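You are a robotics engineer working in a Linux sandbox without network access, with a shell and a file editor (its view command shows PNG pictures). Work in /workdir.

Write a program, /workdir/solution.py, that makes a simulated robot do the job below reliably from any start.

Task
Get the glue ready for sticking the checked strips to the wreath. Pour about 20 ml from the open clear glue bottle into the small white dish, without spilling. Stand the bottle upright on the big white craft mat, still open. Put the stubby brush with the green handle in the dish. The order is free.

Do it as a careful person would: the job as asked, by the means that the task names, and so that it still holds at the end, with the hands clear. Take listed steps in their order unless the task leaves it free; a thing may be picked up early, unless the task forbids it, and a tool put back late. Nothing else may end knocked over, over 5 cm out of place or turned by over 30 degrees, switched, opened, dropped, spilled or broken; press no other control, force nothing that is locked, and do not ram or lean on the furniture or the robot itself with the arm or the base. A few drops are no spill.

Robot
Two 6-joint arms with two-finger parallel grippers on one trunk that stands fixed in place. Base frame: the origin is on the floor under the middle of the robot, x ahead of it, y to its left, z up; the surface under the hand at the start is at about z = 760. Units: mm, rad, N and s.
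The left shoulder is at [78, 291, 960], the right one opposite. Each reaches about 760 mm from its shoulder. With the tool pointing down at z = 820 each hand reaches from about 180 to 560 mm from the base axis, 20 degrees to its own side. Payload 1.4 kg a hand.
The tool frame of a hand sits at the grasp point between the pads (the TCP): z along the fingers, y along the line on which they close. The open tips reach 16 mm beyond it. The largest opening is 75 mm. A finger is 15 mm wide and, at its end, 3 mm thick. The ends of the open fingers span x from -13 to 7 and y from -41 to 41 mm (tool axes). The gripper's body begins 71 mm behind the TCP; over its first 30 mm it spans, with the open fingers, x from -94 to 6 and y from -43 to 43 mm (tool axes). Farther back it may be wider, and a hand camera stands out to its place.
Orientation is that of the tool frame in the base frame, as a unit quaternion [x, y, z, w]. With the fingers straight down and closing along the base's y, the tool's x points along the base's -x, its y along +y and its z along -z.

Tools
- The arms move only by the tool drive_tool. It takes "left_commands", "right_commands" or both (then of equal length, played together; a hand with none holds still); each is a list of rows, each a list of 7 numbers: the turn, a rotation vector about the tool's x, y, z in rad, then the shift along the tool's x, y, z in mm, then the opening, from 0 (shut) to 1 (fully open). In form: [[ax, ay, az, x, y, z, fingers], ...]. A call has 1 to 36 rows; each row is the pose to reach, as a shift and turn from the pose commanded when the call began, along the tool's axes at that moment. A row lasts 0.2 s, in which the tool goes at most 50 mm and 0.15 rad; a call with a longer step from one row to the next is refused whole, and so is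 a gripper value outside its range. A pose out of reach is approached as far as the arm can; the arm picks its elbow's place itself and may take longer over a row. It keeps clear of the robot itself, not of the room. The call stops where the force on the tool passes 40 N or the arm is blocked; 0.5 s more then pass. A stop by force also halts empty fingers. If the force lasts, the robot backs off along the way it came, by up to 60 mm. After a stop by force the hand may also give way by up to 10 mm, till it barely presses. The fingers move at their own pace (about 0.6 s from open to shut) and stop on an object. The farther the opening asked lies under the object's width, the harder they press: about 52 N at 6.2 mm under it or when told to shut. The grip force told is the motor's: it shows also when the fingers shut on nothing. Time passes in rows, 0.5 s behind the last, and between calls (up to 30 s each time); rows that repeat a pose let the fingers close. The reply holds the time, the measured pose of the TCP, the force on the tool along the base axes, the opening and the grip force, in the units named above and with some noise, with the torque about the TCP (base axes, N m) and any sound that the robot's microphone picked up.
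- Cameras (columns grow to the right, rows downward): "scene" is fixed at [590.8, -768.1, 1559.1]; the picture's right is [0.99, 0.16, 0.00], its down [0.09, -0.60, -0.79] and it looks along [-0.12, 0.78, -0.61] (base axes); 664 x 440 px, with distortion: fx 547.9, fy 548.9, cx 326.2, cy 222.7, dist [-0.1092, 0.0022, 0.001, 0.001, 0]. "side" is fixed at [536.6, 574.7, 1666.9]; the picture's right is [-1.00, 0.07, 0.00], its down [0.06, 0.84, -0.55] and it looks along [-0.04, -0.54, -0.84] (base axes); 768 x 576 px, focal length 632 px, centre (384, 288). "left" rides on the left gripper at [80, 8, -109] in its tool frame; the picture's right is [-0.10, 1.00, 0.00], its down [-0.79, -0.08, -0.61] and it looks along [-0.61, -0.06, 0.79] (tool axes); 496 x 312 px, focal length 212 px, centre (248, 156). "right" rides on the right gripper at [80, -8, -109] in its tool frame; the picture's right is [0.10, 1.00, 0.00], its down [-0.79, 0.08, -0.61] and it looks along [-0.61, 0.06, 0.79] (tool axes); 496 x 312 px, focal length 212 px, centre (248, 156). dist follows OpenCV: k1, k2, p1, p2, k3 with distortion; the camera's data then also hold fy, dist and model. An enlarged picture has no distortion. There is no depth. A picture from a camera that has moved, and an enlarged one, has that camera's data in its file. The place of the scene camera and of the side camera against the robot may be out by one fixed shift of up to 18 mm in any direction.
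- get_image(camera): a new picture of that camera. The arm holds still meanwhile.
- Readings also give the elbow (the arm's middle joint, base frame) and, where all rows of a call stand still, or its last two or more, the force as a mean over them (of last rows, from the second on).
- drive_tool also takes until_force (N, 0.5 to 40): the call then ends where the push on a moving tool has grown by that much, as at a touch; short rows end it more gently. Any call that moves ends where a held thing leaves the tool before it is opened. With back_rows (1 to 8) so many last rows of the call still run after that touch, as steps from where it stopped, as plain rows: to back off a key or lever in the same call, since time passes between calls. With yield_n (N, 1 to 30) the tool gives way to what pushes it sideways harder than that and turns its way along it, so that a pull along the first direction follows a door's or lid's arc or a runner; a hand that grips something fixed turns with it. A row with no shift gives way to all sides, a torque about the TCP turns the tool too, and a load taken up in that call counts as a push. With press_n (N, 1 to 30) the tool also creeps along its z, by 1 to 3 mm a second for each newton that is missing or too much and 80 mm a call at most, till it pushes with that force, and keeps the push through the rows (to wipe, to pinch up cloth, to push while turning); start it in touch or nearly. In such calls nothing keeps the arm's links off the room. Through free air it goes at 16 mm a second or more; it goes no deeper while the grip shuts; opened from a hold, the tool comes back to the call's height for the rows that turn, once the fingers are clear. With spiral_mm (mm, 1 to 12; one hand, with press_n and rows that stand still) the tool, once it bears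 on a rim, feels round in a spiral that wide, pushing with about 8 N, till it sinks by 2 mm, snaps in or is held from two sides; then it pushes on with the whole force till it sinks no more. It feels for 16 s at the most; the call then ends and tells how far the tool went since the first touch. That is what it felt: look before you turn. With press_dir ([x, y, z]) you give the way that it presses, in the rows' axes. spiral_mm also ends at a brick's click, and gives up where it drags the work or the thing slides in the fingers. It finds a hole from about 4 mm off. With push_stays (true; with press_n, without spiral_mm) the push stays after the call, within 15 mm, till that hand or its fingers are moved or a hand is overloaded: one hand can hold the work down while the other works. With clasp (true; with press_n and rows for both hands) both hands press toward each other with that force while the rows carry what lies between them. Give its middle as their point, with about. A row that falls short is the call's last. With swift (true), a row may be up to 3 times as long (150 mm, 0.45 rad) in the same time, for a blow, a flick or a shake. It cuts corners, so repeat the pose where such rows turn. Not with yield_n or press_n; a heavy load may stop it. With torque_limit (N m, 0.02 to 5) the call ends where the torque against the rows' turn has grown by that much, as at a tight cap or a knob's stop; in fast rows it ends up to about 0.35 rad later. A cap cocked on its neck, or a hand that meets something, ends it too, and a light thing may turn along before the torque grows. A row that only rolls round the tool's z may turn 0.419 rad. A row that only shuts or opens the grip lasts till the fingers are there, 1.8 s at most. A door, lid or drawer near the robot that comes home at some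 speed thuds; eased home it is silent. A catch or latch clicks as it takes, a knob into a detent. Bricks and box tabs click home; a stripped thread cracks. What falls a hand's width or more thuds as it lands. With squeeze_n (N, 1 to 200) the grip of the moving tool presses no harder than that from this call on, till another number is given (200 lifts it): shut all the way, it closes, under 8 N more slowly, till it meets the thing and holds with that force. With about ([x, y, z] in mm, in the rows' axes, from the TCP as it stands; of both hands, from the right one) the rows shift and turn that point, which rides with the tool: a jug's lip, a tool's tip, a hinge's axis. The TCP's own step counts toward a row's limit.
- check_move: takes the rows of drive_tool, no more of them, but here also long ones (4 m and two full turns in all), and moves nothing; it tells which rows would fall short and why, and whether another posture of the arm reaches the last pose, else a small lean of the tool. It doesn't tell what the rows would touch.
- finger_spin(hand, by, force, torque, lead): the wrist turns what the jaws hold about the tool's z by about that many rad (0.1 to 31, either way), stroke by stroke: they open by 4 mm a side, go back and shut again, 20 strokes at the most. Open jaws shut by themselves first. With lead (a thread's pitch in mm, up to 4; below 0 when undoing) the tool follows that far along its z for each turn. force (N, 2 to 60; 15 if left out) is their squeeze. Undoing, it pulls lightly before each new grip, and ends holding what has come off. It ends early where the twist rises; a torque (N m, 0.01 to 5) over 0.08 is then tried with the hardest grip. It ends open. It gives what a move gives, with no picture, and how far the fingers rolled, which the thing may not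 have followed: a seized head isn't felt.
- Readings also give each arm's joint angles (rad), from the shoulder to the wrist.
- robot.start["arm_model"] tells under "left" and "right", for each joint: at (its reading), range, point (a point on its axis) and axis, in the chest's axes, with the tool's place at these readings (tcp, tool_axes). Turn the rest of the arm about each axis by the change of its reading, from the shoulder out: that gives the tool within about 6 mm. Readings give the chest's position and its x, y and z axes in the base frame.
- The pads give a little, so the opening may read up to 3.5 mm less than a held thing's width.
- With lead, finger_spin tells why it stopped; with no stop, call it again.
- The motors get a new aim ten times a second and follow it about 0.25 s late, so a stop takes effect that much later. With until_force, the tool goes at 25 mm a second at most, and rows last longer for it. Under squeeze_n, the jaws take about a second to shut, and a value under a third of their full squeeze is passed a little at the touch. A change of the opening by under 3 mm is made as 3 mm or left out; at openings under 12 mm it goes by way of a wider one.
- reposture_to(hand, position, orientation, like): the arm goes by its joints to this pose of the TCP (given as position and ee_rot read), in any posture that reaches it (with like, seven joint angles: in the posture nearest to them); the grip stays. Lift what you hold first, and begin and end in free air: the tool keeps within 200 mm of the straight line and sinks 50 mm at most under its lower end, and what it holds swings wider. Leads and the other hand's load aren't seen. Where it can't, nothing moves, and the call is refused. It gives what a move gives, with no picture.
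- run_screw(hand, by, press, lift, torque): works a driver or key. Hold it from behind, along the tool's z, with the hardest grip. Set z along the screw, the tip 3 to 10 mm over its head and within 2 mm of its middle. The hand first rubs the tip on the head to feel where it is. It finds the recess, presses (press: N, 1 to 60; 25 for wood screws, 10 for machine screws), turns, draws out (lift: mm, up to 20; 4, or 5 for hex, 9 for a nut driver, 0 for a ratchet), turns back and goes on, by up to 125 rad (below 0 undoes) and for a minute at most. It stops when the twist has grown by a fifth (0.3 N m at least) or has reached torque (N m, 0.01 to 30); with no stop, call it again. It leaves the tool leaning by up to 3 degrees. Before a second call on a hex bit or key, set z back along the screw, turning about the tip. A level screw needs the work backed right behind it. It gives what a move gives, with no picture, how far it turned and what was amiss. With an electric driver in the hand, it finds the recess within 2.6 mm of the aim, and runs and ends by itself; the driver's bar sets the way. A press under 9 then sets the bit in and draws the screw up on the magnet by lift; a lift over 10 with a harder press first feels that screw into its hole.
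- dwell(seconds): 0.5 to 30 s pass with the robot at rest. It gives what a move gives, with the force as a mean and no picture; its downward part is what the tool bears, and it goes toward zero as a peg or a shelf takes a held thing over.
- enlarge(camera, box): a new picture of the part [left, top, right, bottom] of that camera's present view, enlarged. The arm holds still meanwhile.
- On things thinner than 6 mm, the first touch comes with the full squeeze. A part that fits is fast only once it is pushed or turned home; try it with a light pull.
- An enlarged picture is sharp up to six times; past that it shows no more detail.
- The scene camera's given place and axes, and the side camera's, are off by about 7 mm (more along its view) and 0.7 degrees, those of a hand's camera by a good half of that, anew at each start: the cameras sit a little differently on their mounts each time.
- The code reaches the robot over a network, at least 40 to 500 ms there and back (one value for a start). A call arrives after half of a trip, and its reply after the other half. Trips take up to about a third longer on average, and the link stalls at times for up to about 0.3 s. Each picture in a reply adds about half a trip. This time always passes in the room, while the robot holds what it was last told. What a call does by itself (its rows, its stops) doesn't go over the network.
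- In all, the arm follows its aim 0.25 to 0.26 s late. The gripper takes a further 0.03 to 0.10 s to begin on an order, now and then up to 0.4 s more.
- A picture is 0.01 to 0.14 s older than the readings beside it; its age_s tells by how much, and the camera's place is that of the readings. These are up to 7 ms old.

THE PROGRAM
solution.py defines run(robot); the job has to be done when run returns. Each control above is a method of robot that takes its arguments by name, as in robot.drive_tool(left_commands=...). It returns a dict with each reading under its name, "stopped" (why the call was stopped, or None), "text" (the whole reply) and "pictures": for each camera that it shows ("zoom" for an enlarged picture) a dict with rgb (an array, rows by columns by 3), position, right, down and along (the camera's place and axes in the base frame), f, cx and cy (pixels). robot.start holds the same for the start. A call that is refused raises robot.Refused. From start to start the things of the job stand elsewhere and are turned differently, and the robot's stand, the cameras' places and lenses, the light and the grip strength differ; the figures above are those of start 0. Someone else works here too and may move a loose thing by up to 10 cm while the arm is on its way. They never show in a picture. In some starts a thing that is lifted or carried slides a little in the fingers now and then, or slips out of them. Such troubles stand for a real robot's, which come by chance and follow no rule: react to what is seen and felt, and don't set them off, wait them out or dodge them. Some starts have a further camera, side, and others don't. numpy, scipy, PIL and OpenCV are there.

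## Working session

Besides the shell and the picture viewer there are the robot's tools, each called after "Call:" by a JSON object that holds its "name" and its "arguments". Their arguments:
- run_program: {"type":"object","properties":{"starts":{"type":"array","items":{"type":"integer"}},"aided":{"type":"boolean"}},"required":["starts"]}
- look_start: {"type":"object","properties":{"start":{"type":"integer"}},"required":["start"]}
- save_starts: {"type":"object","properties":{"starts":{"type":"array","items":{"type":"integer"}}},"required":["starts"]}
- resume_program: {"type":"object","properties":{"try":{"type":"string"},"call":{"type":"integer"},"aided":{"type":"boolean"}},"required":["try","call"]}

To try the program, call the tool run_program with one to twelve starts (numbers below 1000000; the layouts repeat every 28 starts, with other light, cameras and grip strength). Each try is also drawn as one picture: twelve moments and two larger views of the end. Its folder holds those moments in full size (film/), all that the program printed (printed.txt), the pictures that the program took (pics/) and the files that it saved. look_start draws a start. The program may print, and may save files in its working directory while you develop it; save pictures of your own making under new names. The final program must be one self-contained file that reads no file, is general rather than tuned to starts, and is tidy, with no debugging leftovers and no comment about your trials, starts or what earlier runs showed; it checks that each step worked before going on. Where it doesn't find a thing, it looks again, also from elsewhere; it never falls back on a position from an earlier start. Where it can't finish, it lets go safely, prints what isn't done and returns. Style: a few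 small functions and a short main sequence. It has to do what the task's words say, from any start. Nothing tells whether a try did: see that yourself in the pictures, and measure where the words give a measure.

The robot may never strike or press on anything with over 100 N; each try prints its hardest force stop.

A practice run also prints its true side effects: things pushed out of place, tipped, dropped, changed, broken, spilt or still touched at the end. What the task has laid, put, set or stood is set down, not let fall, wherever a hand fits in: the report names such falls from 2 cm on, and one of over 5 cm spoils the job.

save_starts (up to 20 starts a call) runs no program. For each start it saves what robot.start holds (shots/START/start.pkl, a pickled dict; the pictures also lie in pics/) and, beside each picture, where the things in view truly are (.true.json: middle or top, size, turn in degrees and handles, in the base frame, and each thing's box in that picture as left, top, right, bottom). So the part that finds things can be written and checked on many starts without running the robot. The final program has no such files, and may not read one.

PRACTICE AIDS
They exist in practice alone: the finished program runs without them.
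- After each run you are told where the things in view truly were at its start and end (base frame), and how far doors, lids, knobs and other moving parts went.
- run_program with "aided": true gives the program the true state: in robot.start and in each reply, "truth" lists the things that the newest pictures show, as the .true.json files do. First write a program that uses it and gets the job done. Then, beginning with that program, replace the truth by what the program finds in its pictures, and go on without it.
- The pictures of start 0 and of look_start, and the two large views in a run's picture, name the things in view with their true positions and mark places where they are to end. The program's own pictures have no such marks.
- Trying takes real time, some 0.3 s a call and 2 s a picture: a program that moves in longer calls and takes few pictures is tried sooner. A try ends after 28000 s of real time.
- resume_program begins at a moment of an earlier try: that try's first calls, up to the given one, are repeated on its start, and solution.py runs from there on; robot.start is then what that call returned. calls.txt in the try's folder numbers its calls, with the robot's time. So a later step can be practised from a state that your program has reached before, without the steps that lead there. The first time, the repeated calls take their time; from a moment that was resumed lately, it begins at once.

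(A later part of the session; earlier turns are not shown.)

Call:
{"name": "run_program", "arguments": {"starts": [94,105,87,34,122,120,123,130,131,126], "aided": true}}

```text
start 94: the program ran to its end; ended at 601 s after 195 calls; force stops 0; side effects: none; picture: runs/032_start94/film.png
truly, at the start (base frame, mm): tacky glue bottle middle [431.0, -223.0, 818.0], turned -1.0 degrees; glue dish middle [412.0, -104.0, 775.0], turned 164.0 degrees; craft mat middle [683.0, 2.0, 761.0], turned -90.0 degrees; stubby brush middle [237.0, -176.0, 767.0], turned 150.0 degrees; glue bottle cap middle [250.0, -330.0, 779.0], turned -90.0 degrees; spring clamp middle [393.0, 155.0, 765.0], turned -75.0 degrees; fifth clamp jaw middle [405.0, 162.0, 765.0], turned to -0.0 degrees (shut 0.0, open 34.0); glue stick middle [473.0, -398.0, 774.0], slid to 0.0 (shut 0.0, open 60.0); spring clamp middle [413.0, 220.0, 765.0], turned -24.0 degrees; fourth clamp jaw middle [415.0, 233.0, 765.0], turned to -0.0 degrees (shut 0.0, open 34.0); spring clamp middle [406.0, 273.0, 765.0], turned 22.0 degrees; glue gun middle [586.0, -432.0, 774.0], turned 6.0 degrees; third clamp jaw middle [398.0, 284.0, 765.0], turned to -0.0 degrees (shut 0.0, open 34.0); glue gun switch middle [524.0, -477.0, 789.0], slid to -0.0 (shut 0.0, open 6.0); glue gun trigger middle [566.0, -427.0, 774.0], turned to -0.0 degrees (shut 0.0, open 17.0); clear ruler middle [623.0, -297.0, 763.0], turned -85.0 degrees
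truly, at the end (base frame, mm): tacky glue bottle middle [569.0, -199.0, 820.0], turned 2.0 degrees; glue dish middle [410.0, -105.0, 775.0], turned 164.0 degrees; craft mat middle [683.0, 2.0, 761.0], turned -90.0 degrees; stubby brush middle [413.0, -94.0, 785.0], turned -87.0 degrees; glue bottle cap middle [250.0, -330.0, 779.0], turned -90.0 degrees
truly, parts that move: fifth clamp jaw turns from 0 (shut) to 34 (open) degrees: -0 at the start, -0 to -0 on the way, -0 at the end; glue stick slides from 0 (shut) to 60 (open) mm: 0 at the start, 0 to 0 on the way, 0 at the end; fourth clamp jaw turns from 0 (shut) to 34 (open) degrees: -0 at the start, -0 to -0 on the way, -0 at the end; third clamp jaw turns from 0 (shut) to 34 (open) degrees: -0 at the start, -0 to -0 on the way, -0 at the end; glue gun switch slides from 0 (shut) to 6 (open) mm: -0 at the start, -0 to -0 on the way, -0 at the end; glue gun trigger turns from 0 (shut) to 17 (open) degrees: -0 at the start, -0 to -0 on the way, -0 at the end; first clamp jaw turns from 0 (shut) to 34 (open) degrees: -0 at the start, -0 to -0 on the way, -0 at the end; second clamp jaw turns from 0 (shut) to 34 (open) degrees: -0 at the start, -0 to -0 on the way, -0 at the end
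pour_glue: the bottle has to be taken anew, at 14 ml
put_brush: the fingers missed the brush
The dish holds about 21.6 ml of glue.

start 105: the program ran to its end; ended at 520 s after 170 calls; force stops 0; side effects: none; picture: runs/032_start105/film.png
truly, at the start (base frame, mm): tacky glue bottle middle [146.0, -469.0, 818.0], turned 3.0 degrees; glue dish middle [378.0, -195.0, 775.0], turned 105.0 degrees; craft mat middle [591.0, -517.0, 761.0], turned -135.0 degrees; stubby brush middle [206.0, -252.0, 767.0], turned -81.0 degrees; glue bottle cap middle [50.0, -445.0, 779.0], turned -135.0 degrees; spring clamp middle [494.0, -204.0, 765.0], turned -120.0 degrees; fifth clamp jaw middle [507.0, -208.0, 765.0], turned to -0.0 degrees (shut 0.0, open 34.0); spring clamp middle [554.0, -172.0, 765.0], turned -69.0 degrees; fourth clamp jaw middle [565.0, -164.0, 765.0], turned to -0.0 degrees (shut 0.0, open 34.0); spring clamp middle [587.0, -129.0, 765.0], turned -23.0 degrees; third clamp jaw middle [588.0, -115.0, 765.0], turned to -0.0 degrees (shut 0.0, open 34.0); spring clamp middle [630.0, -94.0, 765.0], turned -57.0 degrees; glue stick middle [159.0, -652.0, 774.0], slid to 0.0 (shut 0.0, open 60.0); second clamp jaw middle [639.0, -84.0, 765.0], turned to -0.0 degrees (shut 0.0, open 34.0)
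truly, at the end (base frame, mm): tacky glue bottle middle [387.0, -544.0, 820.0], turned 10.0 degrees; glue dish middle [378.0, -195.0, 775.0], turned 105.0 degrees; craft mat middle [591.0, -517.0, 761.0], turned -135.0 degrees; stubby brush middle [381.0, -185.0, 785.0], turned -97.0 degrees; glue bottle cap middle [50.0, -445.0, 779.0], turned -135.0 degrees; glue stick middle [159.0, -652.0, 774.0], slid to 0.0 (shut 0.0, open 60.0); glue gun middle [215.0, -756.0, 774.0], turned -39.0 degrees; glue gun trigger middle [205.0, -737.0, 774.0], turned to -0.0 degrees (shut 0.0, open 17.0); clear ruler middle [337.0, -686.0, 763.0], turned -130.0 degrees
truly, parts that move: fifth clamp jaw turns from 0 (shut) to 34 (open) degrees: -0 at the start, -0 to -0 on the way, -0 at the end; fourth clamp jaw turns from 0 (shut) to 34 (open) degrees: -0 at the start, -0 to -0 on the way, -0 at the end; third clamp jaw turns from 0 (shut) to 34 (open) degrees: -0 at the start, -0 to -0 on the way, -0 at the end; glue stick slides from 0 (shut) to 60 (open) mm: 0 at the start, 0 to 0 on the way, 0 at the end; second clamp jaw turns from 0 (shut) to 34 (open) degrees: -0 at the start, -0 to -0 on the way, -0 at the end; glue gun trigger turns from 0 (shut) to 17 (open) degrees: -0 at the start, -0 to -0 on the way, -0 at the end; first clamp jaw turns from 0 (shut) to 34 (open) degrees: -0 at the start, -0 to -0 on the way, -0 at the end
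pour_glue: the bottle left the fingers
The dish holds about 20.3 ml of glue.

start 87: the program ran to its end; ended at 377 s after 134 calls; force stops 0; side effects: none; picture: runs/032_start87/film.png
truly, at the start (base frame, mm): tacky glue bottle middle [730.0, -48.0, 818.0], turned -95.0 degrees; glue dish middle [438.0, -5.0, 775.0], turned -127.0 degrees; craft mat middle [764.0, 273.0, 761.0], turned -45.0 degrees; stubby brush middle [579.0, -220.0, 767.0], turned 18.0 degrees; third clamp jaw middle [363.0, 270.0, 765.0], turned to -0.0 degrees (shut 0.0, open 34.0); spring clamp middle [376.0, 268.0, 765.0], turned 67.0 degrees; spring clamp middle [419.0, 235.0, 765.0], turned 21.0 degrees; fourth clamp jaw middle [411.0, 247.0, 765.0], turned to -0.0 degrees (shut 0.0, open 34.0); spring clamp middle [452.0, 176.0, 765.0], turned -30.0 degrees; spring clamp middle [342.0, 312.0, 765.0], turned 33.0 degrees; fifth clamp jaw middle [455.0, 189.0, 765.0], turned to -0.0 degrees (shut 0.0, open 34.0); second clamp jaw middle [331.0, 321.0, 765.0], turned to -0.0 degrees (shut 0.0, open 34.0); spring clamp middle [305.0, 345.0, 765.0], turned 55.0 degrees; first clamp jaw middle [292.0, 350.0, 765.0], turned to -0.0 degrees (shut 0.0, open 34.0); wire wreath ring middle [247.0, 502.0, 767.0], turned -33.0 degrees
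truly, at the end (base frame, mm): tacky glue bottle middle [554.0, 320.0, 820.0], turned 35.0 degrees; glue dish middle [438.0, -5.0, 775.0], turned -127.0 degrees; craft mat middle [764.0, 273.0, 761.0], turned -45.0 degrees; stubby brush middle [444.0, -12.0, 785.0], turned 128.0 degrees; wire wreath ring middle [247.0, 502.0, 767.0], turned -33.0 degrees; fabric strip middle [196.0, 744.0, 762.0], its own corners [[41.0, 566.0, 762.0], [394.0, 872.0, 760.0], [371.0, 907.0, 760.0], [12.0, 595.0, 765.0]], 100% lying open; first clamp jaw middle [292.0, 350.0, 765.0], turned to -0.0 degrees (shut 0.0, open 34.0); stringy fabric strip middle [274.0, 715.0, 762.0], its own corners [[107.0, 550.0, 760.0], [482.0, 831.0, 763.0], [460.0, 866.0, 761.0], [77.0, 579.0, 765.0]], 100% lying open; spring clamp middle [305.0, 345.0, 765.0], turned 55.0 degrees; fabric strip middle [174.0, 822.0, 762.0], its own corners [[24.0, 638.0, 762.0], [360.0, 967.0, 760.0], [333.0, 999.0, 760.0], [-5.0, 668.0, 760.0]], 100% lying open; second clamp jaw middle [331.0, 321.0, 765.0], turned to -0.0 degrees (shut 0.0, open 34.0)
truly, parts that move: third clamp jaw turns from 0 (shut) to 34 (open) degrees: -0 at the start, -0 to -0 on the way, -0 at the end; fourth clamp jaw turns from 0 (shut) to 34 (open) degrees: -0 at the start, -0 to -0 on the way, -0 at the end; fifth clamp jaw turns from 0 (shut) to 34 (open) degrees: -0 at the start, -0 to -0 on the way, -0 at the end; second clamp jaw turns from 0 (shut) to 34 (open) degrees: -0 at the start, -0 to -0 on the way, -0 at the end; first clamp jaw turns from 0 (shut) to 34 (open) degrees: -0 at the start, -0 to -0 on the way, -0 at the end; glue stick slides from 0 (shut) to 60 (open) mm: 0 at the start, 0 to 0 on the way, 0 at the end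; glue gun trigger turns from 0 (shut) to 17 (open) degrees: -0 at the start, -0 to -0 on the way, -0 at the end; glue gun switch slides from 0 (shut) to 6 (open) mm: -0 at the start, -0 to -0 on the way, -0 at the end
The dish holds about 19.1 ml of glue.

start 34: the program ran to its end; ended at 336 s after 111 calls; force stops 0; side effects: none; picture: runs/032_start34/film.png
truly, at the start (base frame, mm): tacky glue bottle middle [361.0, -59.0, 818.0], turned 153.0 degrees; glue dish middle [392.0, 84.0, 775.0], turned 66.0 degrees; craft mat middle [783.0, 52.0, 761.0], turned -90.0 degrees; stubby brush middle [290.0, -141.0, 767.0], turned 150.0 degrees; glue bottle cap middle [350.0, -280.0, 779.0], turned -90.0 degrees; spring clamp middle [493.0, 205.0, 765.0], turned -75.0 degrees; fifth clamp jaw middle [505.0, 212.0, 765.0], turned to -0.0 degrees (shut 0.0, open 34.0); spring clamp middle [513.0, 270.0, 765.0], turned -24.0 degrees; fourth clamp jaw middle [515.0, 283.0, 765.0], turned to -0.0 degrees (shut 0.0, open 34.0); spring clamp middle [506.0, 323.0, 765.0], turned 22.0 degrees; third clamp jaw middle [498.0, 334.0, 765.0], turned to -0.0 degrees (shut 0.0, open 34.0); spring clamp middle [512.0, 379.0, 765.0], turned -12.0 degrees; glue stick middle [573.0, -348.0, 774.0], slid to 0.0 (shut 0.0, open 60.0); second clamp jaw middle [512.0, 393.0, 765.0], turned to -0.0 degrees (shut 0.0, open 34.0); spring clamp middle [510.0, 428.0, 765.0], turned 10.0 degrees; first clamp jaw middle [504.0, 441.0, 765.0], turned to -0.0 degrees (shut 0.0, open 34.0)
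truly, at the end (base frame, mm): tacky glue bottle middle [620.0, -186.0, 820.0], turned 134.0 degrees; glue dish middle [394.0, 82.0, 775.0], turned 66.0 degrees; craft mat middle [783.0, 52.0, 761.0], turned -90.0 degrees; stubby brush middle [398.0, 91.0, 785.0], turned -111.0 degrees
truly, parts that move: fifth clamp jaw turns from 0 (shut) to 34 (open) degrees: -0 at the start, -0 to -0 on the way, -0 at the end; fourth clamp jaw turns from 0 (shut) to 34 (open) degrees: -0 at the start, -0 to -0 on the way, -0 at the end; third clamp jaw turns from 0 (shut) to 34 (open) degrees: -0 at the start, -0 to -0 on the way, -0 at the end; glue stick slides from 0 (shut) to 60 (open) mm: 0 at the start, 0 to 0 on the way, 0 at the end; second clamp jaw turns from 0 (shut) to 34 (open) degrees: -0 at the start, -0 to -0 on the way, -0 at the end; first clamp jaw turns from 0 (shut) to 34 (open) degrees: -0 at the start, -0 to -0 on the way, -0 at the end; glue gun switch slides from 0 (shut) to 6 (open) mm: -0 at the start, -0 to -0 on the way, -0 at the end; glue gun trigger turns from 0 (shut) to 17 (open) degrees: -0 at the start, -0 to -0 on the way, -0 at the end
stand_bottle: the right arm was held up
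The dish holds about 20.3 ml of glue.

start 122: the program ran to its end; ended at 312 s after 103 calls; force stops 0; side effects: none; picture: runs/032_start122/film.png
truly, at the start (base frame, mm): tacky glue bottle middle [431.0, -223.0, 818.0], turned -1.0 degrees; glue dish middle [412.0, -104.0, 775.0], turned 164.0 degrees; craft mat middle [683.0, 2.0, 761.0], turned -90.0 degrees; stubby brush middle [237.0, -176.0, 767.0], turned 150.0 degrees; glue bottle cap middle [250.0, -330.0, 779.0], turned -90.0 degrees; spring clamp middle [393.0, 155.0, 765.0], turned -75.0 degrees; fifth clamp jaw middle [405.0, 162.0, 765.0], turned to -0.0 degrees (shut 0.0, open 34.0); glue stick middle [473.0, -398.0, 774.0], slid to 0.0 (shut 0.0, open 60.0); spring clamp middle [413.0, 220.0, 765.0], turned -24.0 degrees; fourth clamp jaw middle [415.0, 233.0, 765.0], turned to -0.0 degrees (shut 0.0, open 34.0); spring clamp middle [406.0, 273.0, 765.0], turned 22.0 degrees; third clamp jaw middle [398.0, 284.0, 765.0], turned to -0.0 degrees (shut 0.0, open 34.0); glue gun middle [586.0, -432.0, 774.0], turned 6.0 degrees; glue gun switch middle [524.0, -477.0, 789.0], slid to -0.0 (shut 0.0, open 6.0); glue gun trigger middle [566.0, -427.0, 774.0], turned to -0.0 degrees (shut 0.0, open 17.0); clear ruler middle [623.0, -297.0, 763.0], turned -85.0 degrees
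truly, at the end (base frame, mm): tacky glue bottle middle [575.0, -198.0, 820.0], turned -127.0 degrees; glue dish middle [412.0, -104.0, 775.0], turned 164.0 degrees; craft mat middle [684.0, 2.0, 761.0], turned -90.0 degrees; stubby brush middle [415.0, -93.0, 785.0], turned -86.0 degrees; glue bottle cap middle [250.0, -330.0, 779.0], turned -90.0 degrees
truly, parts that move: fifth clamp jaw turns from 0 (shut) to 34 (open) degrees: -0 at the start, -0 to -0 on the way, -0 at the end; glue stick slides from 0 (shut) to 60 (open) mm: 0 at the start, 0 to 0 on the way, 0 at the end; fourth clamp jaw turns from 0 (shut) to 34 (open) degrees: -0 at the start, -0 to -0 on the way, -0 at the end; third clamp jaw turns from 0 (shut) to 34 (open) degrees: -0 at the start, -0 to -0 on the way, -0 at the end; glue gun switch slides from 0 (shut) to 6 (open) mm: -0 at the start, -0 to -0 on the way, -0 at the end; glue gun trigger turns from 0 (shut) to 17 (open) degrees: -0 at the start, -0 to -0 on the way, -0 at the end
The dish holds about 22.2 ml of glue.

start 120: the program ran to its end; ended at 292 s after 102 calls; force stops 0; side effects: none; picture: runs/032_start120/film.png
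truly, at the start (base frame, mm): tacky glue bottle middle [323.0, -273.0, 818.0], turned 47.0 degrees; glue dish middle [417.0, 22.0, 775.0], turned 93.0 degrees; craft mat middle [683.0, 2.0, 761.0], turned -90.0 degrees; stubby brush middle [365.0, -130.0, 767.0], turned 141.0 degrees; spring clamp middle [393.0, 155.0, 765.0], turned -75.0 degrees; glue bottle cap middle [250.0, -330.0, 779.0], turned -90.0 degrees; fifth clamp jaw middle [405.0, 162.0, 765.0], turned to -0.0 degrees (shut 0.0, open 34.0); spring clamp middle [413.0, 220.0, 765.0], turned -24.0 degrees; fourth clamp jaw middle [415.0, 233.0, 765.0], turned to -0.0 degrees (shut 0.0, open 34.0); spring clamp middle [406.0, 273.0, 765.0], turned 22.0 degrees; third clamp jaw middle [398.0, 284.0, 765.0], turned to -0.0 degrees (shut 0.0, open 34.0); spring clamp middle [412.0, 329.0, 765.0], turned -12.0 degrees; glue stick middle [473.0, -398.0, 774.0], slid to 0.0 (shut 0.0, open 60.0); second clamp jaw middle [412.0, 343.0, 765.0], turned to -0.0 degrees (shut 0.0, open 34.0); spring clamp middle [410.0, 378.0, 765.0], turned 10.0 degrees; first clamp jaw middle [404.0, 391.0, 765.0], turned to -0.0 degrees (shut 0.0, open 34.0)
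truly, at the end (base frame, mm): tacky glue bottle middle [567.0, -186.0, 820.0], turned 47.0 degrees; glue dish middle [417.0, 22.0, 775.0], turned 93.0 degrees; craft mat middle [683.0, 2.0, 761.0], turned -90.0 degrees; stubby brush middle [413.0, 30.0, 785.0], turned -63.0 degrees; glue bottle cap middle [250.0, -330.0, 779.0], turned -90.0 degrees
truly, parts that move: fifth clamp jaw turns from 0 (shut) to 34 (open) degrees: -0 at the start, -0 to -0 on the way, -0 at the end; fourth clamp jaw turns from 0 (shut) to 34 (open) degrees: -0 at the start, -0 to -0 on the way, -0 at the end; third clamp jaw turns from 0 (shut) to 34 (open) degrees: -0 at the start, -0 to -0 on the way, -0 at the end; glue stick slides from 0 (shut) to 60 (open) mm: 0 at the start, 0 to 0 on the way, 0 at the end; second clamp jaw turns from 0 (shut) to 34 (open) degrees: -0 at the start, -0 to -0 on the way, -0 at the end; first clamp jaw turns from 0 (shut) to 34 (open) degrees: -0 at the start, -0 to -0 on the way, -0 at the end; glue gun trigger turns from 0 (shut) to 17 (open) degrees: -0 at the start, -0 to -0 on the way, -0 at the end; glue gun switch slides from 0 (shut) to 6 (open) mm: -0 at the start, -0 to -0 on the way, -0 at the end
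put_brush: the brush is not where it was seen
The dish holds about 19.7 ml of glue.

start 123: the program ran to its end; ended at 593 s after 178 calls; force stops 0; side effects: none; picture: runs/032_start123/film.png
truly, at the start (base frame, mm): tacky glue bottle middle [400.0, -322.0, 818.0], turned 171.0 degrees; glue dish middle [422.0, 25.0, 775.0], turned -35.0 degrees; craft mat middle [733.0, 2.0, 761.0], turned -90.0 degrees; stubby brush middle [293.0, -137.0, 767.0], turned 62.0 degrees; glue bottle cap middle [300.0, -330.0, 779.0], turned -90.0 degrees; spring clamp middle [443.0, 155.0, 765.0], turned -75.0 degrees; fifth clamp jaw middle [455.0, 162.0, 765.0], turned to -0.0 degrees (shut 0.0, open 34.0); glue stick middle [523.0, -398.0, 774.0], slid to 0.0 (shut 0.0, open 60.0); spring clamp middle [463.0, 220.0, 765.0], turned -24.0 degrees; fourth clamp jaw middle [465.0, 233.0, 765.0], turned to -0.0 degrees (shut 0.0, open 34.0); spring clamp middle [456.0, 273.0, 765.0], turned 22.0 degrees; third clamp jaw middle [448.0, 284.0, 765.0], turned to -0.0 degrees (shut 0.0, open 34.0); glue gun middle [637.0, -432.0, 774.0], turned 6.0 degrees; spring clamp middle [462.0, 329.0, 765.0], turned -12.0 degrees; second clamp jaw middle [461.0, 343.0, 765.0], turned to -0.0 degrees (shut 0.0, open 34.0); clear ruler middle [673.0, -297.0, 763.0], turned -85.0 degrees
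truly, at the end (base frame, mm): tacky glue bottle middle [609.0, -158.0, 820.0], turned -174.0 degrees; glue dish middle [422.0, 25.0, 775.0], turned -35.0 degrees; craft mat middle [733.0, 2.0, 761.0], turned -90.0 degrees; stubby brush middle [430.0, 21.0, 785.0], turned 160.0 degrees; glue bottle cap middle [300.0, -330.0, 779.0], turned -90.0 degrees
truly, parts that move: fifth clamp jaw turns from 0 (shut) to 34 (open) degrees: -0 at the start, -0 to -0 on the way, -0 at the end; glue stick slides from 0 (shut) to 60 (open) mm: 0 at the start, 0 to 0 on the way, 0 at the end; fourth clamp jaw turns from 0 (shut) to 34 (open) degrees: -0 at the start, -0 to -0 on the way, -0 at the end; third clamp jaw turns from 0 (shut) to 34 (open) degrees: -0 at the start, -0 to -0 on the way, -0 at the end; second clamp jaw turns from 0 (shut) to 34 (open) degrees: -0 at the start, -0 to -0 on the way, -0 at the end; glue gun switch slides from 0 (shut) to 6 (open) mm: -0 at the start, -0 to -0 on the way, -0 at the end; glue gun trigger turns from 0 (shut) to 17 (open) degrees: -0 at the start, -0 to -0 on the way, -0 at the end
pour_glue: the bottle has to be taken anew, at 0 ml
pour_glue: the bottle has to be taken anew, at 1 ml
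The dish holds about 21.0 ml of glue.

start 130: the program ran to its end; ended at 488 s after 200 calls; force stops 0; side effects: none; picture: runs/032_start130/film.png
truly, at the start (base frame, mm): tacky glue bottle middle [149.0, -473.0, 818.0], turned 161.0 degrees; glue dish middle [348.0, -180.0, 775.0], turned 140.0 degrees; craft mat middle [591.0, -517.0, 761.0], turned -135.0 degrees; stubby brush middle [221.0, -410.0, 767.0], turned -160.0 degrees; spring clamp middle [494.0, -204.0, 765.0], turned -120.0 degrees; fifth clamp jaw middle [507.0, -208.0, 765.0], turned to -0.0 degrees (shut 0.0, open 34.0); glue bottle cap middle [49.0, -445.0, 779.0], turned -135.0 degrees; spring clamp middle [553.0, -172.0, 765.0], turned -69.0 degrees; fourth clamp jaw middle [565.0, -164.0, 765.0], turned to -0.0 degrees (shut 0.0, open 34.0); spring clamp middle [587.0, -129.0, 765.0], turned -23.0 degrees; third clamp jaw middle [588.0, -116.0, 765.0], turned to -0.0 degrees (shut 0.0, open 34.0); spring clamp middle [630.0, -94.0, 765.0], turned -57.0 degrees; second clamp jaw middle [639.0, -84.0, 765.0], turned to -0.0 degrees (shut 0.0, open 34.0); glue stick middle [159.0, -652.0, 774.0], slid to 0.0 (shut 0.0, open 60.0)
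truly, at the end (base frame, mm): tacky glue bottle middle [363.0, -556.0, 820.0], turned 81.0 degrees; glue dish middle [348.0, -180.0, 775.0], turned 140.0 degrees; craft mat middle [591.0, -517.0, 761.0], turned -135.0 degrees; stubby brush middle [350.0, -169.0, 785.0], turned -82.0 degrees; glue bottle cap middle [49.0, -445.0, 779.0], turned -135.0 degrees; glue stick middle [159.0, -652.0, 774.0], slid to 0.0 (shut 0.0, open 60.0); glue gun switch middle [140.0, -743.0, 789.0], slid to -0.0 (shut 0.0, open 6.0); glue gun middle [215.0, -756.0, 774.0], turned -39.0 degrees; glue gun trigger middle [204.0, -737.0, 774.0], turned to -0.0 degrees (shut 0.0, open 17.0); sponge middle [-152.0, -873.0, 776.0]; clear ruler middle [337.0, -686.0, 763.0], turned -130.0 degrees
truly, parts that move: fifth clamp jaw turns from 0 (shut) to 34 (open) degrees: -0 at the start, -0 to -0 on the way, -0 at the end; fourth clamp jaw turns from 0 (shut) to 34 (open) degrees: -0 at the start, -0 to -0 on the way, -0 at the end; third clamp jaw turns from 0 (shut) to 34 (open) degrees: -0 at the start, -0 to -0 on the way, -0 at the end; second clamp jaw turns from 0 (shut) to 34 (open) degrees: -0 at the start, -0 to -0 on the way, -0 at the end; glue stick slides from 0 (shut) to 60 (open) mm: 0 at the start, 0 to 0 on the way, 0 at the end; glue gun switch slides from 0 (shut) to 6 (open) mm: -0 at the start, -0 to -0 on the way, -0 at the end; glue gun trigger turns from 0 (shut) to 17 (open) degrees: -0 at the start, -0 to -0 on the way, -0 at the end; first clamp jaw turns from 0 (shut) to 34 (open) degrees: -0 at the start, -0 to -0 on the way, -0 at the end
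pour_glue: the bottle is not where it was seen
pour_glue: the bottle is not where it was seen
pour_glue: the bottle is not where it was seen
pour_glue: the bottle is not where it was seen
pour_glue: the bottle is not where it was seen
pour_glue: the bottle is not where it was seen
pour_glue: the bottle is not where it was seen
pour_glue: the bottle is not where it was seen
Not done: pour glue
stand_bottle: the bottle is not where it was seen
stand_bottle: the bottle is not where it was seen
stand_bottle: the bottle is not where it was seen
The dish holds about 0.0 ml of glue.

start 131: the program ran to its end; ended at 411 s after 142 calls; force stops 0; side effects: none; picture: runs/032_start131/film.png
truly, at the start (base frame, mm): tacky glue bottle middle [642.0, -16.0, 818.0], turned -165.0 degrees; glue dish middle [513.0, 41.0, 775.0], turned -161.0 degrees; craft mat middle [764.0, 273.0, 761.0], turned -45.0 degrees; stubby brush middle [500.0, -181.0, 767.0], turned 142.0 degrees; spring clamp middle [452.0, 175.0, 765.0], turned -30.0 degrees; spring clamp middle [420.0, 235.0, 765.0], turned 21.0 degrees; spring clamp middle [377.0, 268.0, 765.0], turned 67.0 degrees; third clamp jaw middle [363.0, 270.0, 765.0], turned to -0.0 degrees (shut 0.0, open 34.0); fourth clamp jaw middle [411.0, 246.0, 765.0], turned to -0.0 degrees (shut 0.0, open 34.0); fifth clamp jaw middle [455.0, 189.0, 765.0], turned to -0.0 degrees (shut 0.0, open 34.0); spring clamp middle [342.0, 312.0, 765.0], turned 33.0 degrees; second clamp jaw middle [331.0, 321.0, 765.0], turned to -0.0 degrees (shut 0.0, open 34.0); spring clamp middle [305.0, 345.0, 765.0], turned 55.0 degrees; first clamp jaw middle [292.0, 350.0, 765.0], turned to -0.0 degrees (shut 0.0, open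 34.0); wire wreath ring middle [247.0, 502.0, 767.0], turned -33.0 degrees
truly, at the end (base frame, mm): tacky glue bottle middle [487.0, 362.0, 820.0], turned 76.0 degrees; glue dish middle [506.0, 40.0, 775.0], turned -160.0 degrees; craft mat middle [764.0, 273.0, 761.0], turned -45.0 degrees; stubby brush middle [515.0, 45.0, 785.0], turned -166.0 degrees; wire wreath ring middle [247.0, 502.0, 767.0], turned -33.0 degrees; fabric strip middle [196.0, 744.0, 762.0], its own corners [[41.0, 566.0, 762.0], [394.0, 872.0, 760.0], [371.0, 907.0, 760.0], [13.0, 595.0, 765.0]], 100% lying open; first clamp jaw middle [292.0, 350.0, 765.0], turned to -0.0 degrees (shut 0.0, open 34.0); spring clamp middle [305.0, 345.0, 765.0], turned 55.0 degrees; stringy fabric strip middle [274.0, 715.0, 762.0], its own corners [[107.0, 550.0, 760.0], [483.0, 831.0, 763.0], [460.0, 865.0, 761.0], [77.0, 579.0, 765.0]], 100% lying open; fabric strip middle [174.0, 822.0, 762.0], its own corners [[24.0, 638.0, 762.0], [361.0, 967.0, 760.0], [333.0, 999.0, 760.0], [-5.0, 668.0, 760.0]], 100% lying open; second clamp jaw middle [331.0, 321.0, 765.0], turned to -0.0 degrees (shut 0.0, open 34.0); spring clamp middle [342.0, 312.0, 765.0], turned 33.0 degrees
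truly, parts that move: third clamp jaw turns from 0 (shut) to 34 (open) degrees: -0 at the start, -0 to -0 on the way, -0 at the end; fourth clamp jaw turns from 0 (shut) to 34 (open) degrees: -0 at the start, -0 to -0 on the way, -0 at the end; fifth clamp jaw turns from 0 (shut) to 34 (open) degrees: -0 at the start, -0 to -0 on the way, -0 at the end; second clamp jaw turns from 0 (shut) to 34 (open) degrees: -0 at the start, -0 to -0 on the way, -0 at the end; first clamp jaw turns from 0 (shut) to 34 (open) degrees: -0 at the start, -0 to -0 on the way, -0 at the end; glue stick slides from 0 (shut) to 60 (open) mm: 0 at the start, 0 to 0 on the way, 0 at the end; glue gun trigger turns from 0 (shut) to 17 (open) degrees: -0 at the start, -0 to -0 on the way, -0 at the end
The dish holds about 19.7 ml of glue.

start 126: the program ran to its end; ended at 437 s after 139 calls; force stops 0; side effects: none; picture: runs/032_start126/film.png
truly, at the start (base frame, mm): tacky glue bottle middle [456.0, -138.0, 818.0], turned -109.0 degrees; glue dish middle [351.0, 66.0, 775.0], turned -166.0 degrees; craft mat middle [783.0, 102.0, 761.0], turned -90.0 degrees; stubby brush middle [393.0, -52.0, 767.0], turned 125.0 degrees; spring clamp middle [493.0, 255.0, 765.0], turned -75.0 degrees; fifth clamp jaw middle [505.0, 262.0, 765.0], turned to -0.0 degrees (shut 0.0, open 34.0); glue bottle cap middle [350.0, -230.0, 779.0], turned -90.0 degrees; spring clamp middle [513.0, 320.0, 765.0], turned -24.0 degrees; fourth clamp jaw middle [515.0, 333.0, 765.0], turned to -0.0 degrees (shut 0.0, open 34.0); spring clamp middle [506.0, 373.0, 765.0], turned 22.0 degrees; sponge middle [510.0, -675.0, 776.0]; third clamp jaw middle [498.0, 384.0, 765.0],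 turned to -0.0 degrees (shut 0.0, open 34.0); glue stick middle [573.0, -298.0, 774.0], slid to 0.0 (shut 0.0, open 60.0); glue gun switch middle [624.0, -377.0, 789.0], slid to -0.0 (shut 0.0, open 6.0); spring clamp middle [512.0, 429.0, 765.0], turned -12.0 degrees; second clamp jaw middle [512.0, 443.0, 765.0], turned to -0.0 degrees (shut 0.0, open 34.0)
truly, at the end (base frame, mm): tacky glue bottle middle [639.0, 251.0, 820.0], turned 31.0 degrees; glue dish middle [351.0, 66.0, 775.0], turned -166.0 degrees; craft mat middle [783.0, 102.0, 761.0], turned -90.0 degrees; stubby brush middle [351.0, 75.0, 785.0], turned -88.0 degrees
truly, parts that move: fifth clamp jaw turns from 0 (shut) to 34 (open) degrees: -0 at the start, -0 to -0 on the way, -0 at the end; fourth clamp jaw turns from 0 (shut) to 34 (open) degrees: -0 at the start, -0 to -0 on the way, -0 at the end; third clamp jaw turns from 0 (shut) to 34 (open) degrees: -0 at the start, -0 to -0 on the way, -0 at the end; glue stick slides from 0 (shut) to 60 (open) mm: 0 at the start, 0 to 0 on the way, 0 at the end; glue gun switch slides from 0 (shut) to 6 (open) mm: -0 at the start, -0 to -0 on the way, -0 at the end; second clamp jaw turns from 0 (shut) to 34 (open) degrees: -0 at the start, -0 to -0 on the way, -0 at the end; first clamp jaw turns from 0 (shut) to 34 (open) degrees: -0 at the start, -0 to -0 on the way, -0 at the end; glue gun trigger turns from 0 (shut) to 17 (open) degrees: -0 at the start, -0 to -0 on the way, -0 at the end
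The dish holds about 20.3 ml of glue.
```

```bash
cd /workdir; cp -r src src_v8; ls; wc -l src/*; grep -v "^> offset" runs/032_start130/log.txt | head -100
```

```text
arm.py
dbg.py
dev.py
dv.py
e.py
e1.py
e2.py
ed.py
exp1.py
exp2.py
exp3.py
exp4.py
feat0.py
geo.py
grip_view.py
kin0.py
lg.sh
lib1.py
lq.sh
mats.pkl
mk.sh
ov.py
pics
pl.sh
pnp.py
prof.py
q1.py
q2.py
q3.py
q4.py
q5.py
q6.py
q7.py
q8.py
q9.py
r1.py
r2.py
r3.py
r4.py
r5.py
res.py
runs
see.py
sheet.py
shots
sol.py
sol_v3.py
sol_v4.py
sol_v5.py
sol_v7.py
solution.py
src
src_v1
src_v2
src_v3
src_v4
src_v5
src_v6
src_v7
src_v8
start0
survey.py
survey2.py
t1.py
t2.py
t3.py
t4.py
t5.py
t6.py
t7.py
t8.py
t9.py
tk.py
truth.py
u1.py
u2.py
u3.py
u4.py
u5.py
v
w1.py
w10.py
w11.py
w12.py
w2.py
w3.py
w4.py
w5.py
w6.py
w7.py
w8.py
w9.py
x1.py
x2.py
x3.py
x4.py
y1.py
y2.py
y3.py
y4.py
y5.py
y6.py
y7.py
y8.py
y9.py
z1.py
z2.py
z3.py
z4.py
z5.py
z6.py
z7.py
z8.py
z9.py
  146 src/a_geometry.py
  245 src/b_vision.py
  310 src/c_arm.py
  353 src/d_steps.py
   51 src/e_main.py
 1105 total
zoom tacky glue bottle
1 enlarge side bottle[149 -473 818]/161/0 dish[348 -180 775]/140/0 brush[221 -410 767]/-160/0 cap[49 -445 779]/-135/0 mat[591 -517 761]/-135/0
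zoom tacky glue bottle
2 enlarge scene bottle[149 -473 818]/161/0 dish[348 -180 775]/140/0 brush[221 -410 767]/-160/0 mat[591 -517 761]/-135/0
3 t4 l 14r [372 432 1002] F [5 2 2] w 74.9 err [0 1 -2] 0.7d
4 t8 l 13r [-11 511 978] F [0 2 1] w 74.9 err [0 0 1] 0.4d
5 t12 r 19r [-12 -513 978] F [0 -4 1] w 74.9 err [0 -2 1] 0.3d
6 get_image scene
> locate bottle 0.57 [162. -472. 760.] yaw0
> locate dish 1.00 [362. -180. 760.] yaw0
> find_mat 1.54 [604. -524. 760.] yaw44
7 get_image side
> locate bottle 0.67 [158. -480. 760.] yaw0
> locate dish 1.22 [354. -188. 760.] yaw0
> find_mat 1.35 [600. -528. 760.] yaw44
> plan_bottle right pitch 72 camup False [[460. -76. 760.]]
8 t26 r 7r [166 -461 973] F [0 -2 2] w 74.9 err [2 -1 0] 0.8d
9 get_image right
> locate bottle 0.96 [151.8 -473.1 759.2] lean[1. -0.1] yaw0
10 t29 r 3r [151 -466 965] F [2 -1 1] w 74.9 err [-2 2 -1] 0.5d
11 get_image right
> locate bottle 0.88 [156.2 -475.9 755.5] lean[-0.3 0.5] yaw0
> hover bottle right 36 ease [31.8 17.1 16.7 34.2]
12 t32 r 3r [156 -455 928] F [1 -4 3] w 74.9 err [0 0 1] 0.3d
13 get_image right
> locate bottle 0.74 [161.2 -473.3 752.3] lean[-3.4 -4.6] yaw-0
14 t35 r 3r [158 -459 888] F [0 0 2] w 74.9 err [1 -1 2] 0.6d
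15 get_image right
> locate bottle 0.50 [158.1 -481.8 753.7] lean[-0.6 -0.3] yaw-0
pour_glue: the bottle is not where it was seen
16 t38 r 5r [157 -456 934] F [0 1 -5] w 74.9 err [-1 3 -6] 0.5d
17 t40 r 6r [-12 -512 978] F [2 3 -4] w 74.9 err [-1 -1 1] 0.2d
18 get_image scene
> locate bottle 0.60 [162. -472. 760.] yaw0
> locate dish 0.99 [362. -180. 760.] yaw0
> find_mat 1.54 [604. -524. 760.] yaw44
19 get_image side
> locate bottle 0.68 [158. -480. 760.] yaw0
> locate dish 1.22 [354. -188. 760.] yaw0
> find_mat 1.35 [600. -528. 760.] yaw44
> plan_bottle right pitch 72 camup False [[460. -76. 760.]]
20 t52 r 7r [165 -463 976] F [-1 0 -1] w 74.9 err [2 -3 3] 0.7d
21 get_image right
> locate bottle 0.93 [151.7 -471.5 760.3] lean[1.2 -0.4] yaw0
22 t55 r 3r [152 -466 968] F [2 0 2] w 74.9 err [-1 1 1] 0.3d
23 get_image right
> locate bottle 0.91 [155.4 -475. 755.8] lean[0.2 0.1] yaw-0
> hover bottle right 36 ease [31.4 16.8 16.3 33.8]
24 t58 r 3r [156 -454 927] F [1 -1 3] w 74.9 err [0 1 0] 0.5d
25 get_image right
> locate bottle 0.72 [154.4 -474.2 757.5] lean[1.1 0.] yaw-0
26 t60 r 3r [156 -454 890] F [1 -2 2] w 74.9 err [1 0 1] 0.3d
27 get_image right
> locate bottle 0.46 [160.2 -486.1 753.6] lean[-1.9 2.3] yaw0
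pour_glue: the bottle is not where it was seen
28 t64 r 5r [155 -452 935] F [2 0 -1] w 74.9 err [-1 1 -5] 0.8d
29 t66 r 6r [-12 -510 978] F [2 4 -3] w 74.9 err [0 0 1] 0.3d
30 get_image scene
> locate bottle 0.60 [162. -472. 760.] yaw0
> locate dish 1.00 [362. -180. 760.] yaw0
> find_mat 1.53 [608. -520. 760.] yaw44
31 get_image side
> locate bottle 0.66 [158. -480. 760.] yaw0
> locate dish 1.22 [354. -188. 760.] yaw0
> find_mat 1.35 [600. -528. 760.] yaw44
> plan_bottle right pitch 72 camup False [[460. -76. 760.]]
32 t78 r 6r [160 -464 977] F [-1 -4 3] w 74.9 err [2 -4 4] 0.7d
33 get_image right
> locate bottle 0.91 [152.4 -472.9 758.1] lean[2.2 -0.1] yaw0
> hover bottle right 36 ease [30.1 16.5 15. 32.6]
34 t81 r 4r [154 -451 928] F [0 -3 2] w 74.9 err [-1 2 -2] 0.6d
35 get_image right
> locate bottle 0.68 [157.2 -480.4 757.] lean[-0.6 3.6] yaw0
36 t83 r 3r [157 -457 891] F [-1 -1 1] w 74.9 err [1 0 2] 0.6d
37 get_image right
> locate bottle 0.44 [160.7 -486.5 751.6] lean[-2. 1.3] yaw0
pour_glue: the bottle is not where it was seen
38 t86 r 5r [156 -454 934] F [0 0 -3] w 74.9 err [-1 2 -6] 0.7d
39 t88 r 6r [-12 -510 979] F [3 4 -4] w 74.9 err [0 0 2] 0.3d
40 get_image scene
> locate bottle 0.59 [162. -472. 760.] yaw0
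> locate dish 0.99 [362. -180. 760.] yaw0
> find_mat 1.54 [604. -524. 760.] yaw44
41 get_image side
> locate bottle 0.67 [158. -480. 760.] yaw0
> locate dish 1.22 [354. -188. 760.] yaw0
> find_mat 1.35 [600. -528. 760.] yaw44
> plan_bottle right pitch 72 camup False [[460. -76. 760.]]
42 t101 r 6r [166 -465 974] F [1 -4 3] w 74.9 err [3 -4 2] 0.3d
43 get_image right
> locate bottle 0.95 [152.1 -472.4 759.9] lean[1.1 -0.] yaw0
44 t104 r 3r [151 -466 967] F [3 0 1] w 74.9 err [-2 1 0] 0.5d
45 get_image right
> locate bottle 0.90 [155.3 -475. 755.5] lean[0.5 -0.] yaw0
> hover bottle right 36 ease [31.7 16.8 16.4 33.9]
46 t107 r 3r [156 -455 928] F [0 -3 2] w 74.9 err [0 0 0] 0.4d
47 get_image right
> locate bottle 0.71 [156.4 -478.8 757.1] lean[0. 2.4] yaw-0
48 t110 r 3r [157 -456 890] F [-2 -1 2] w 74.9 err [0 0 1] 0.3d
49 get_image right
```

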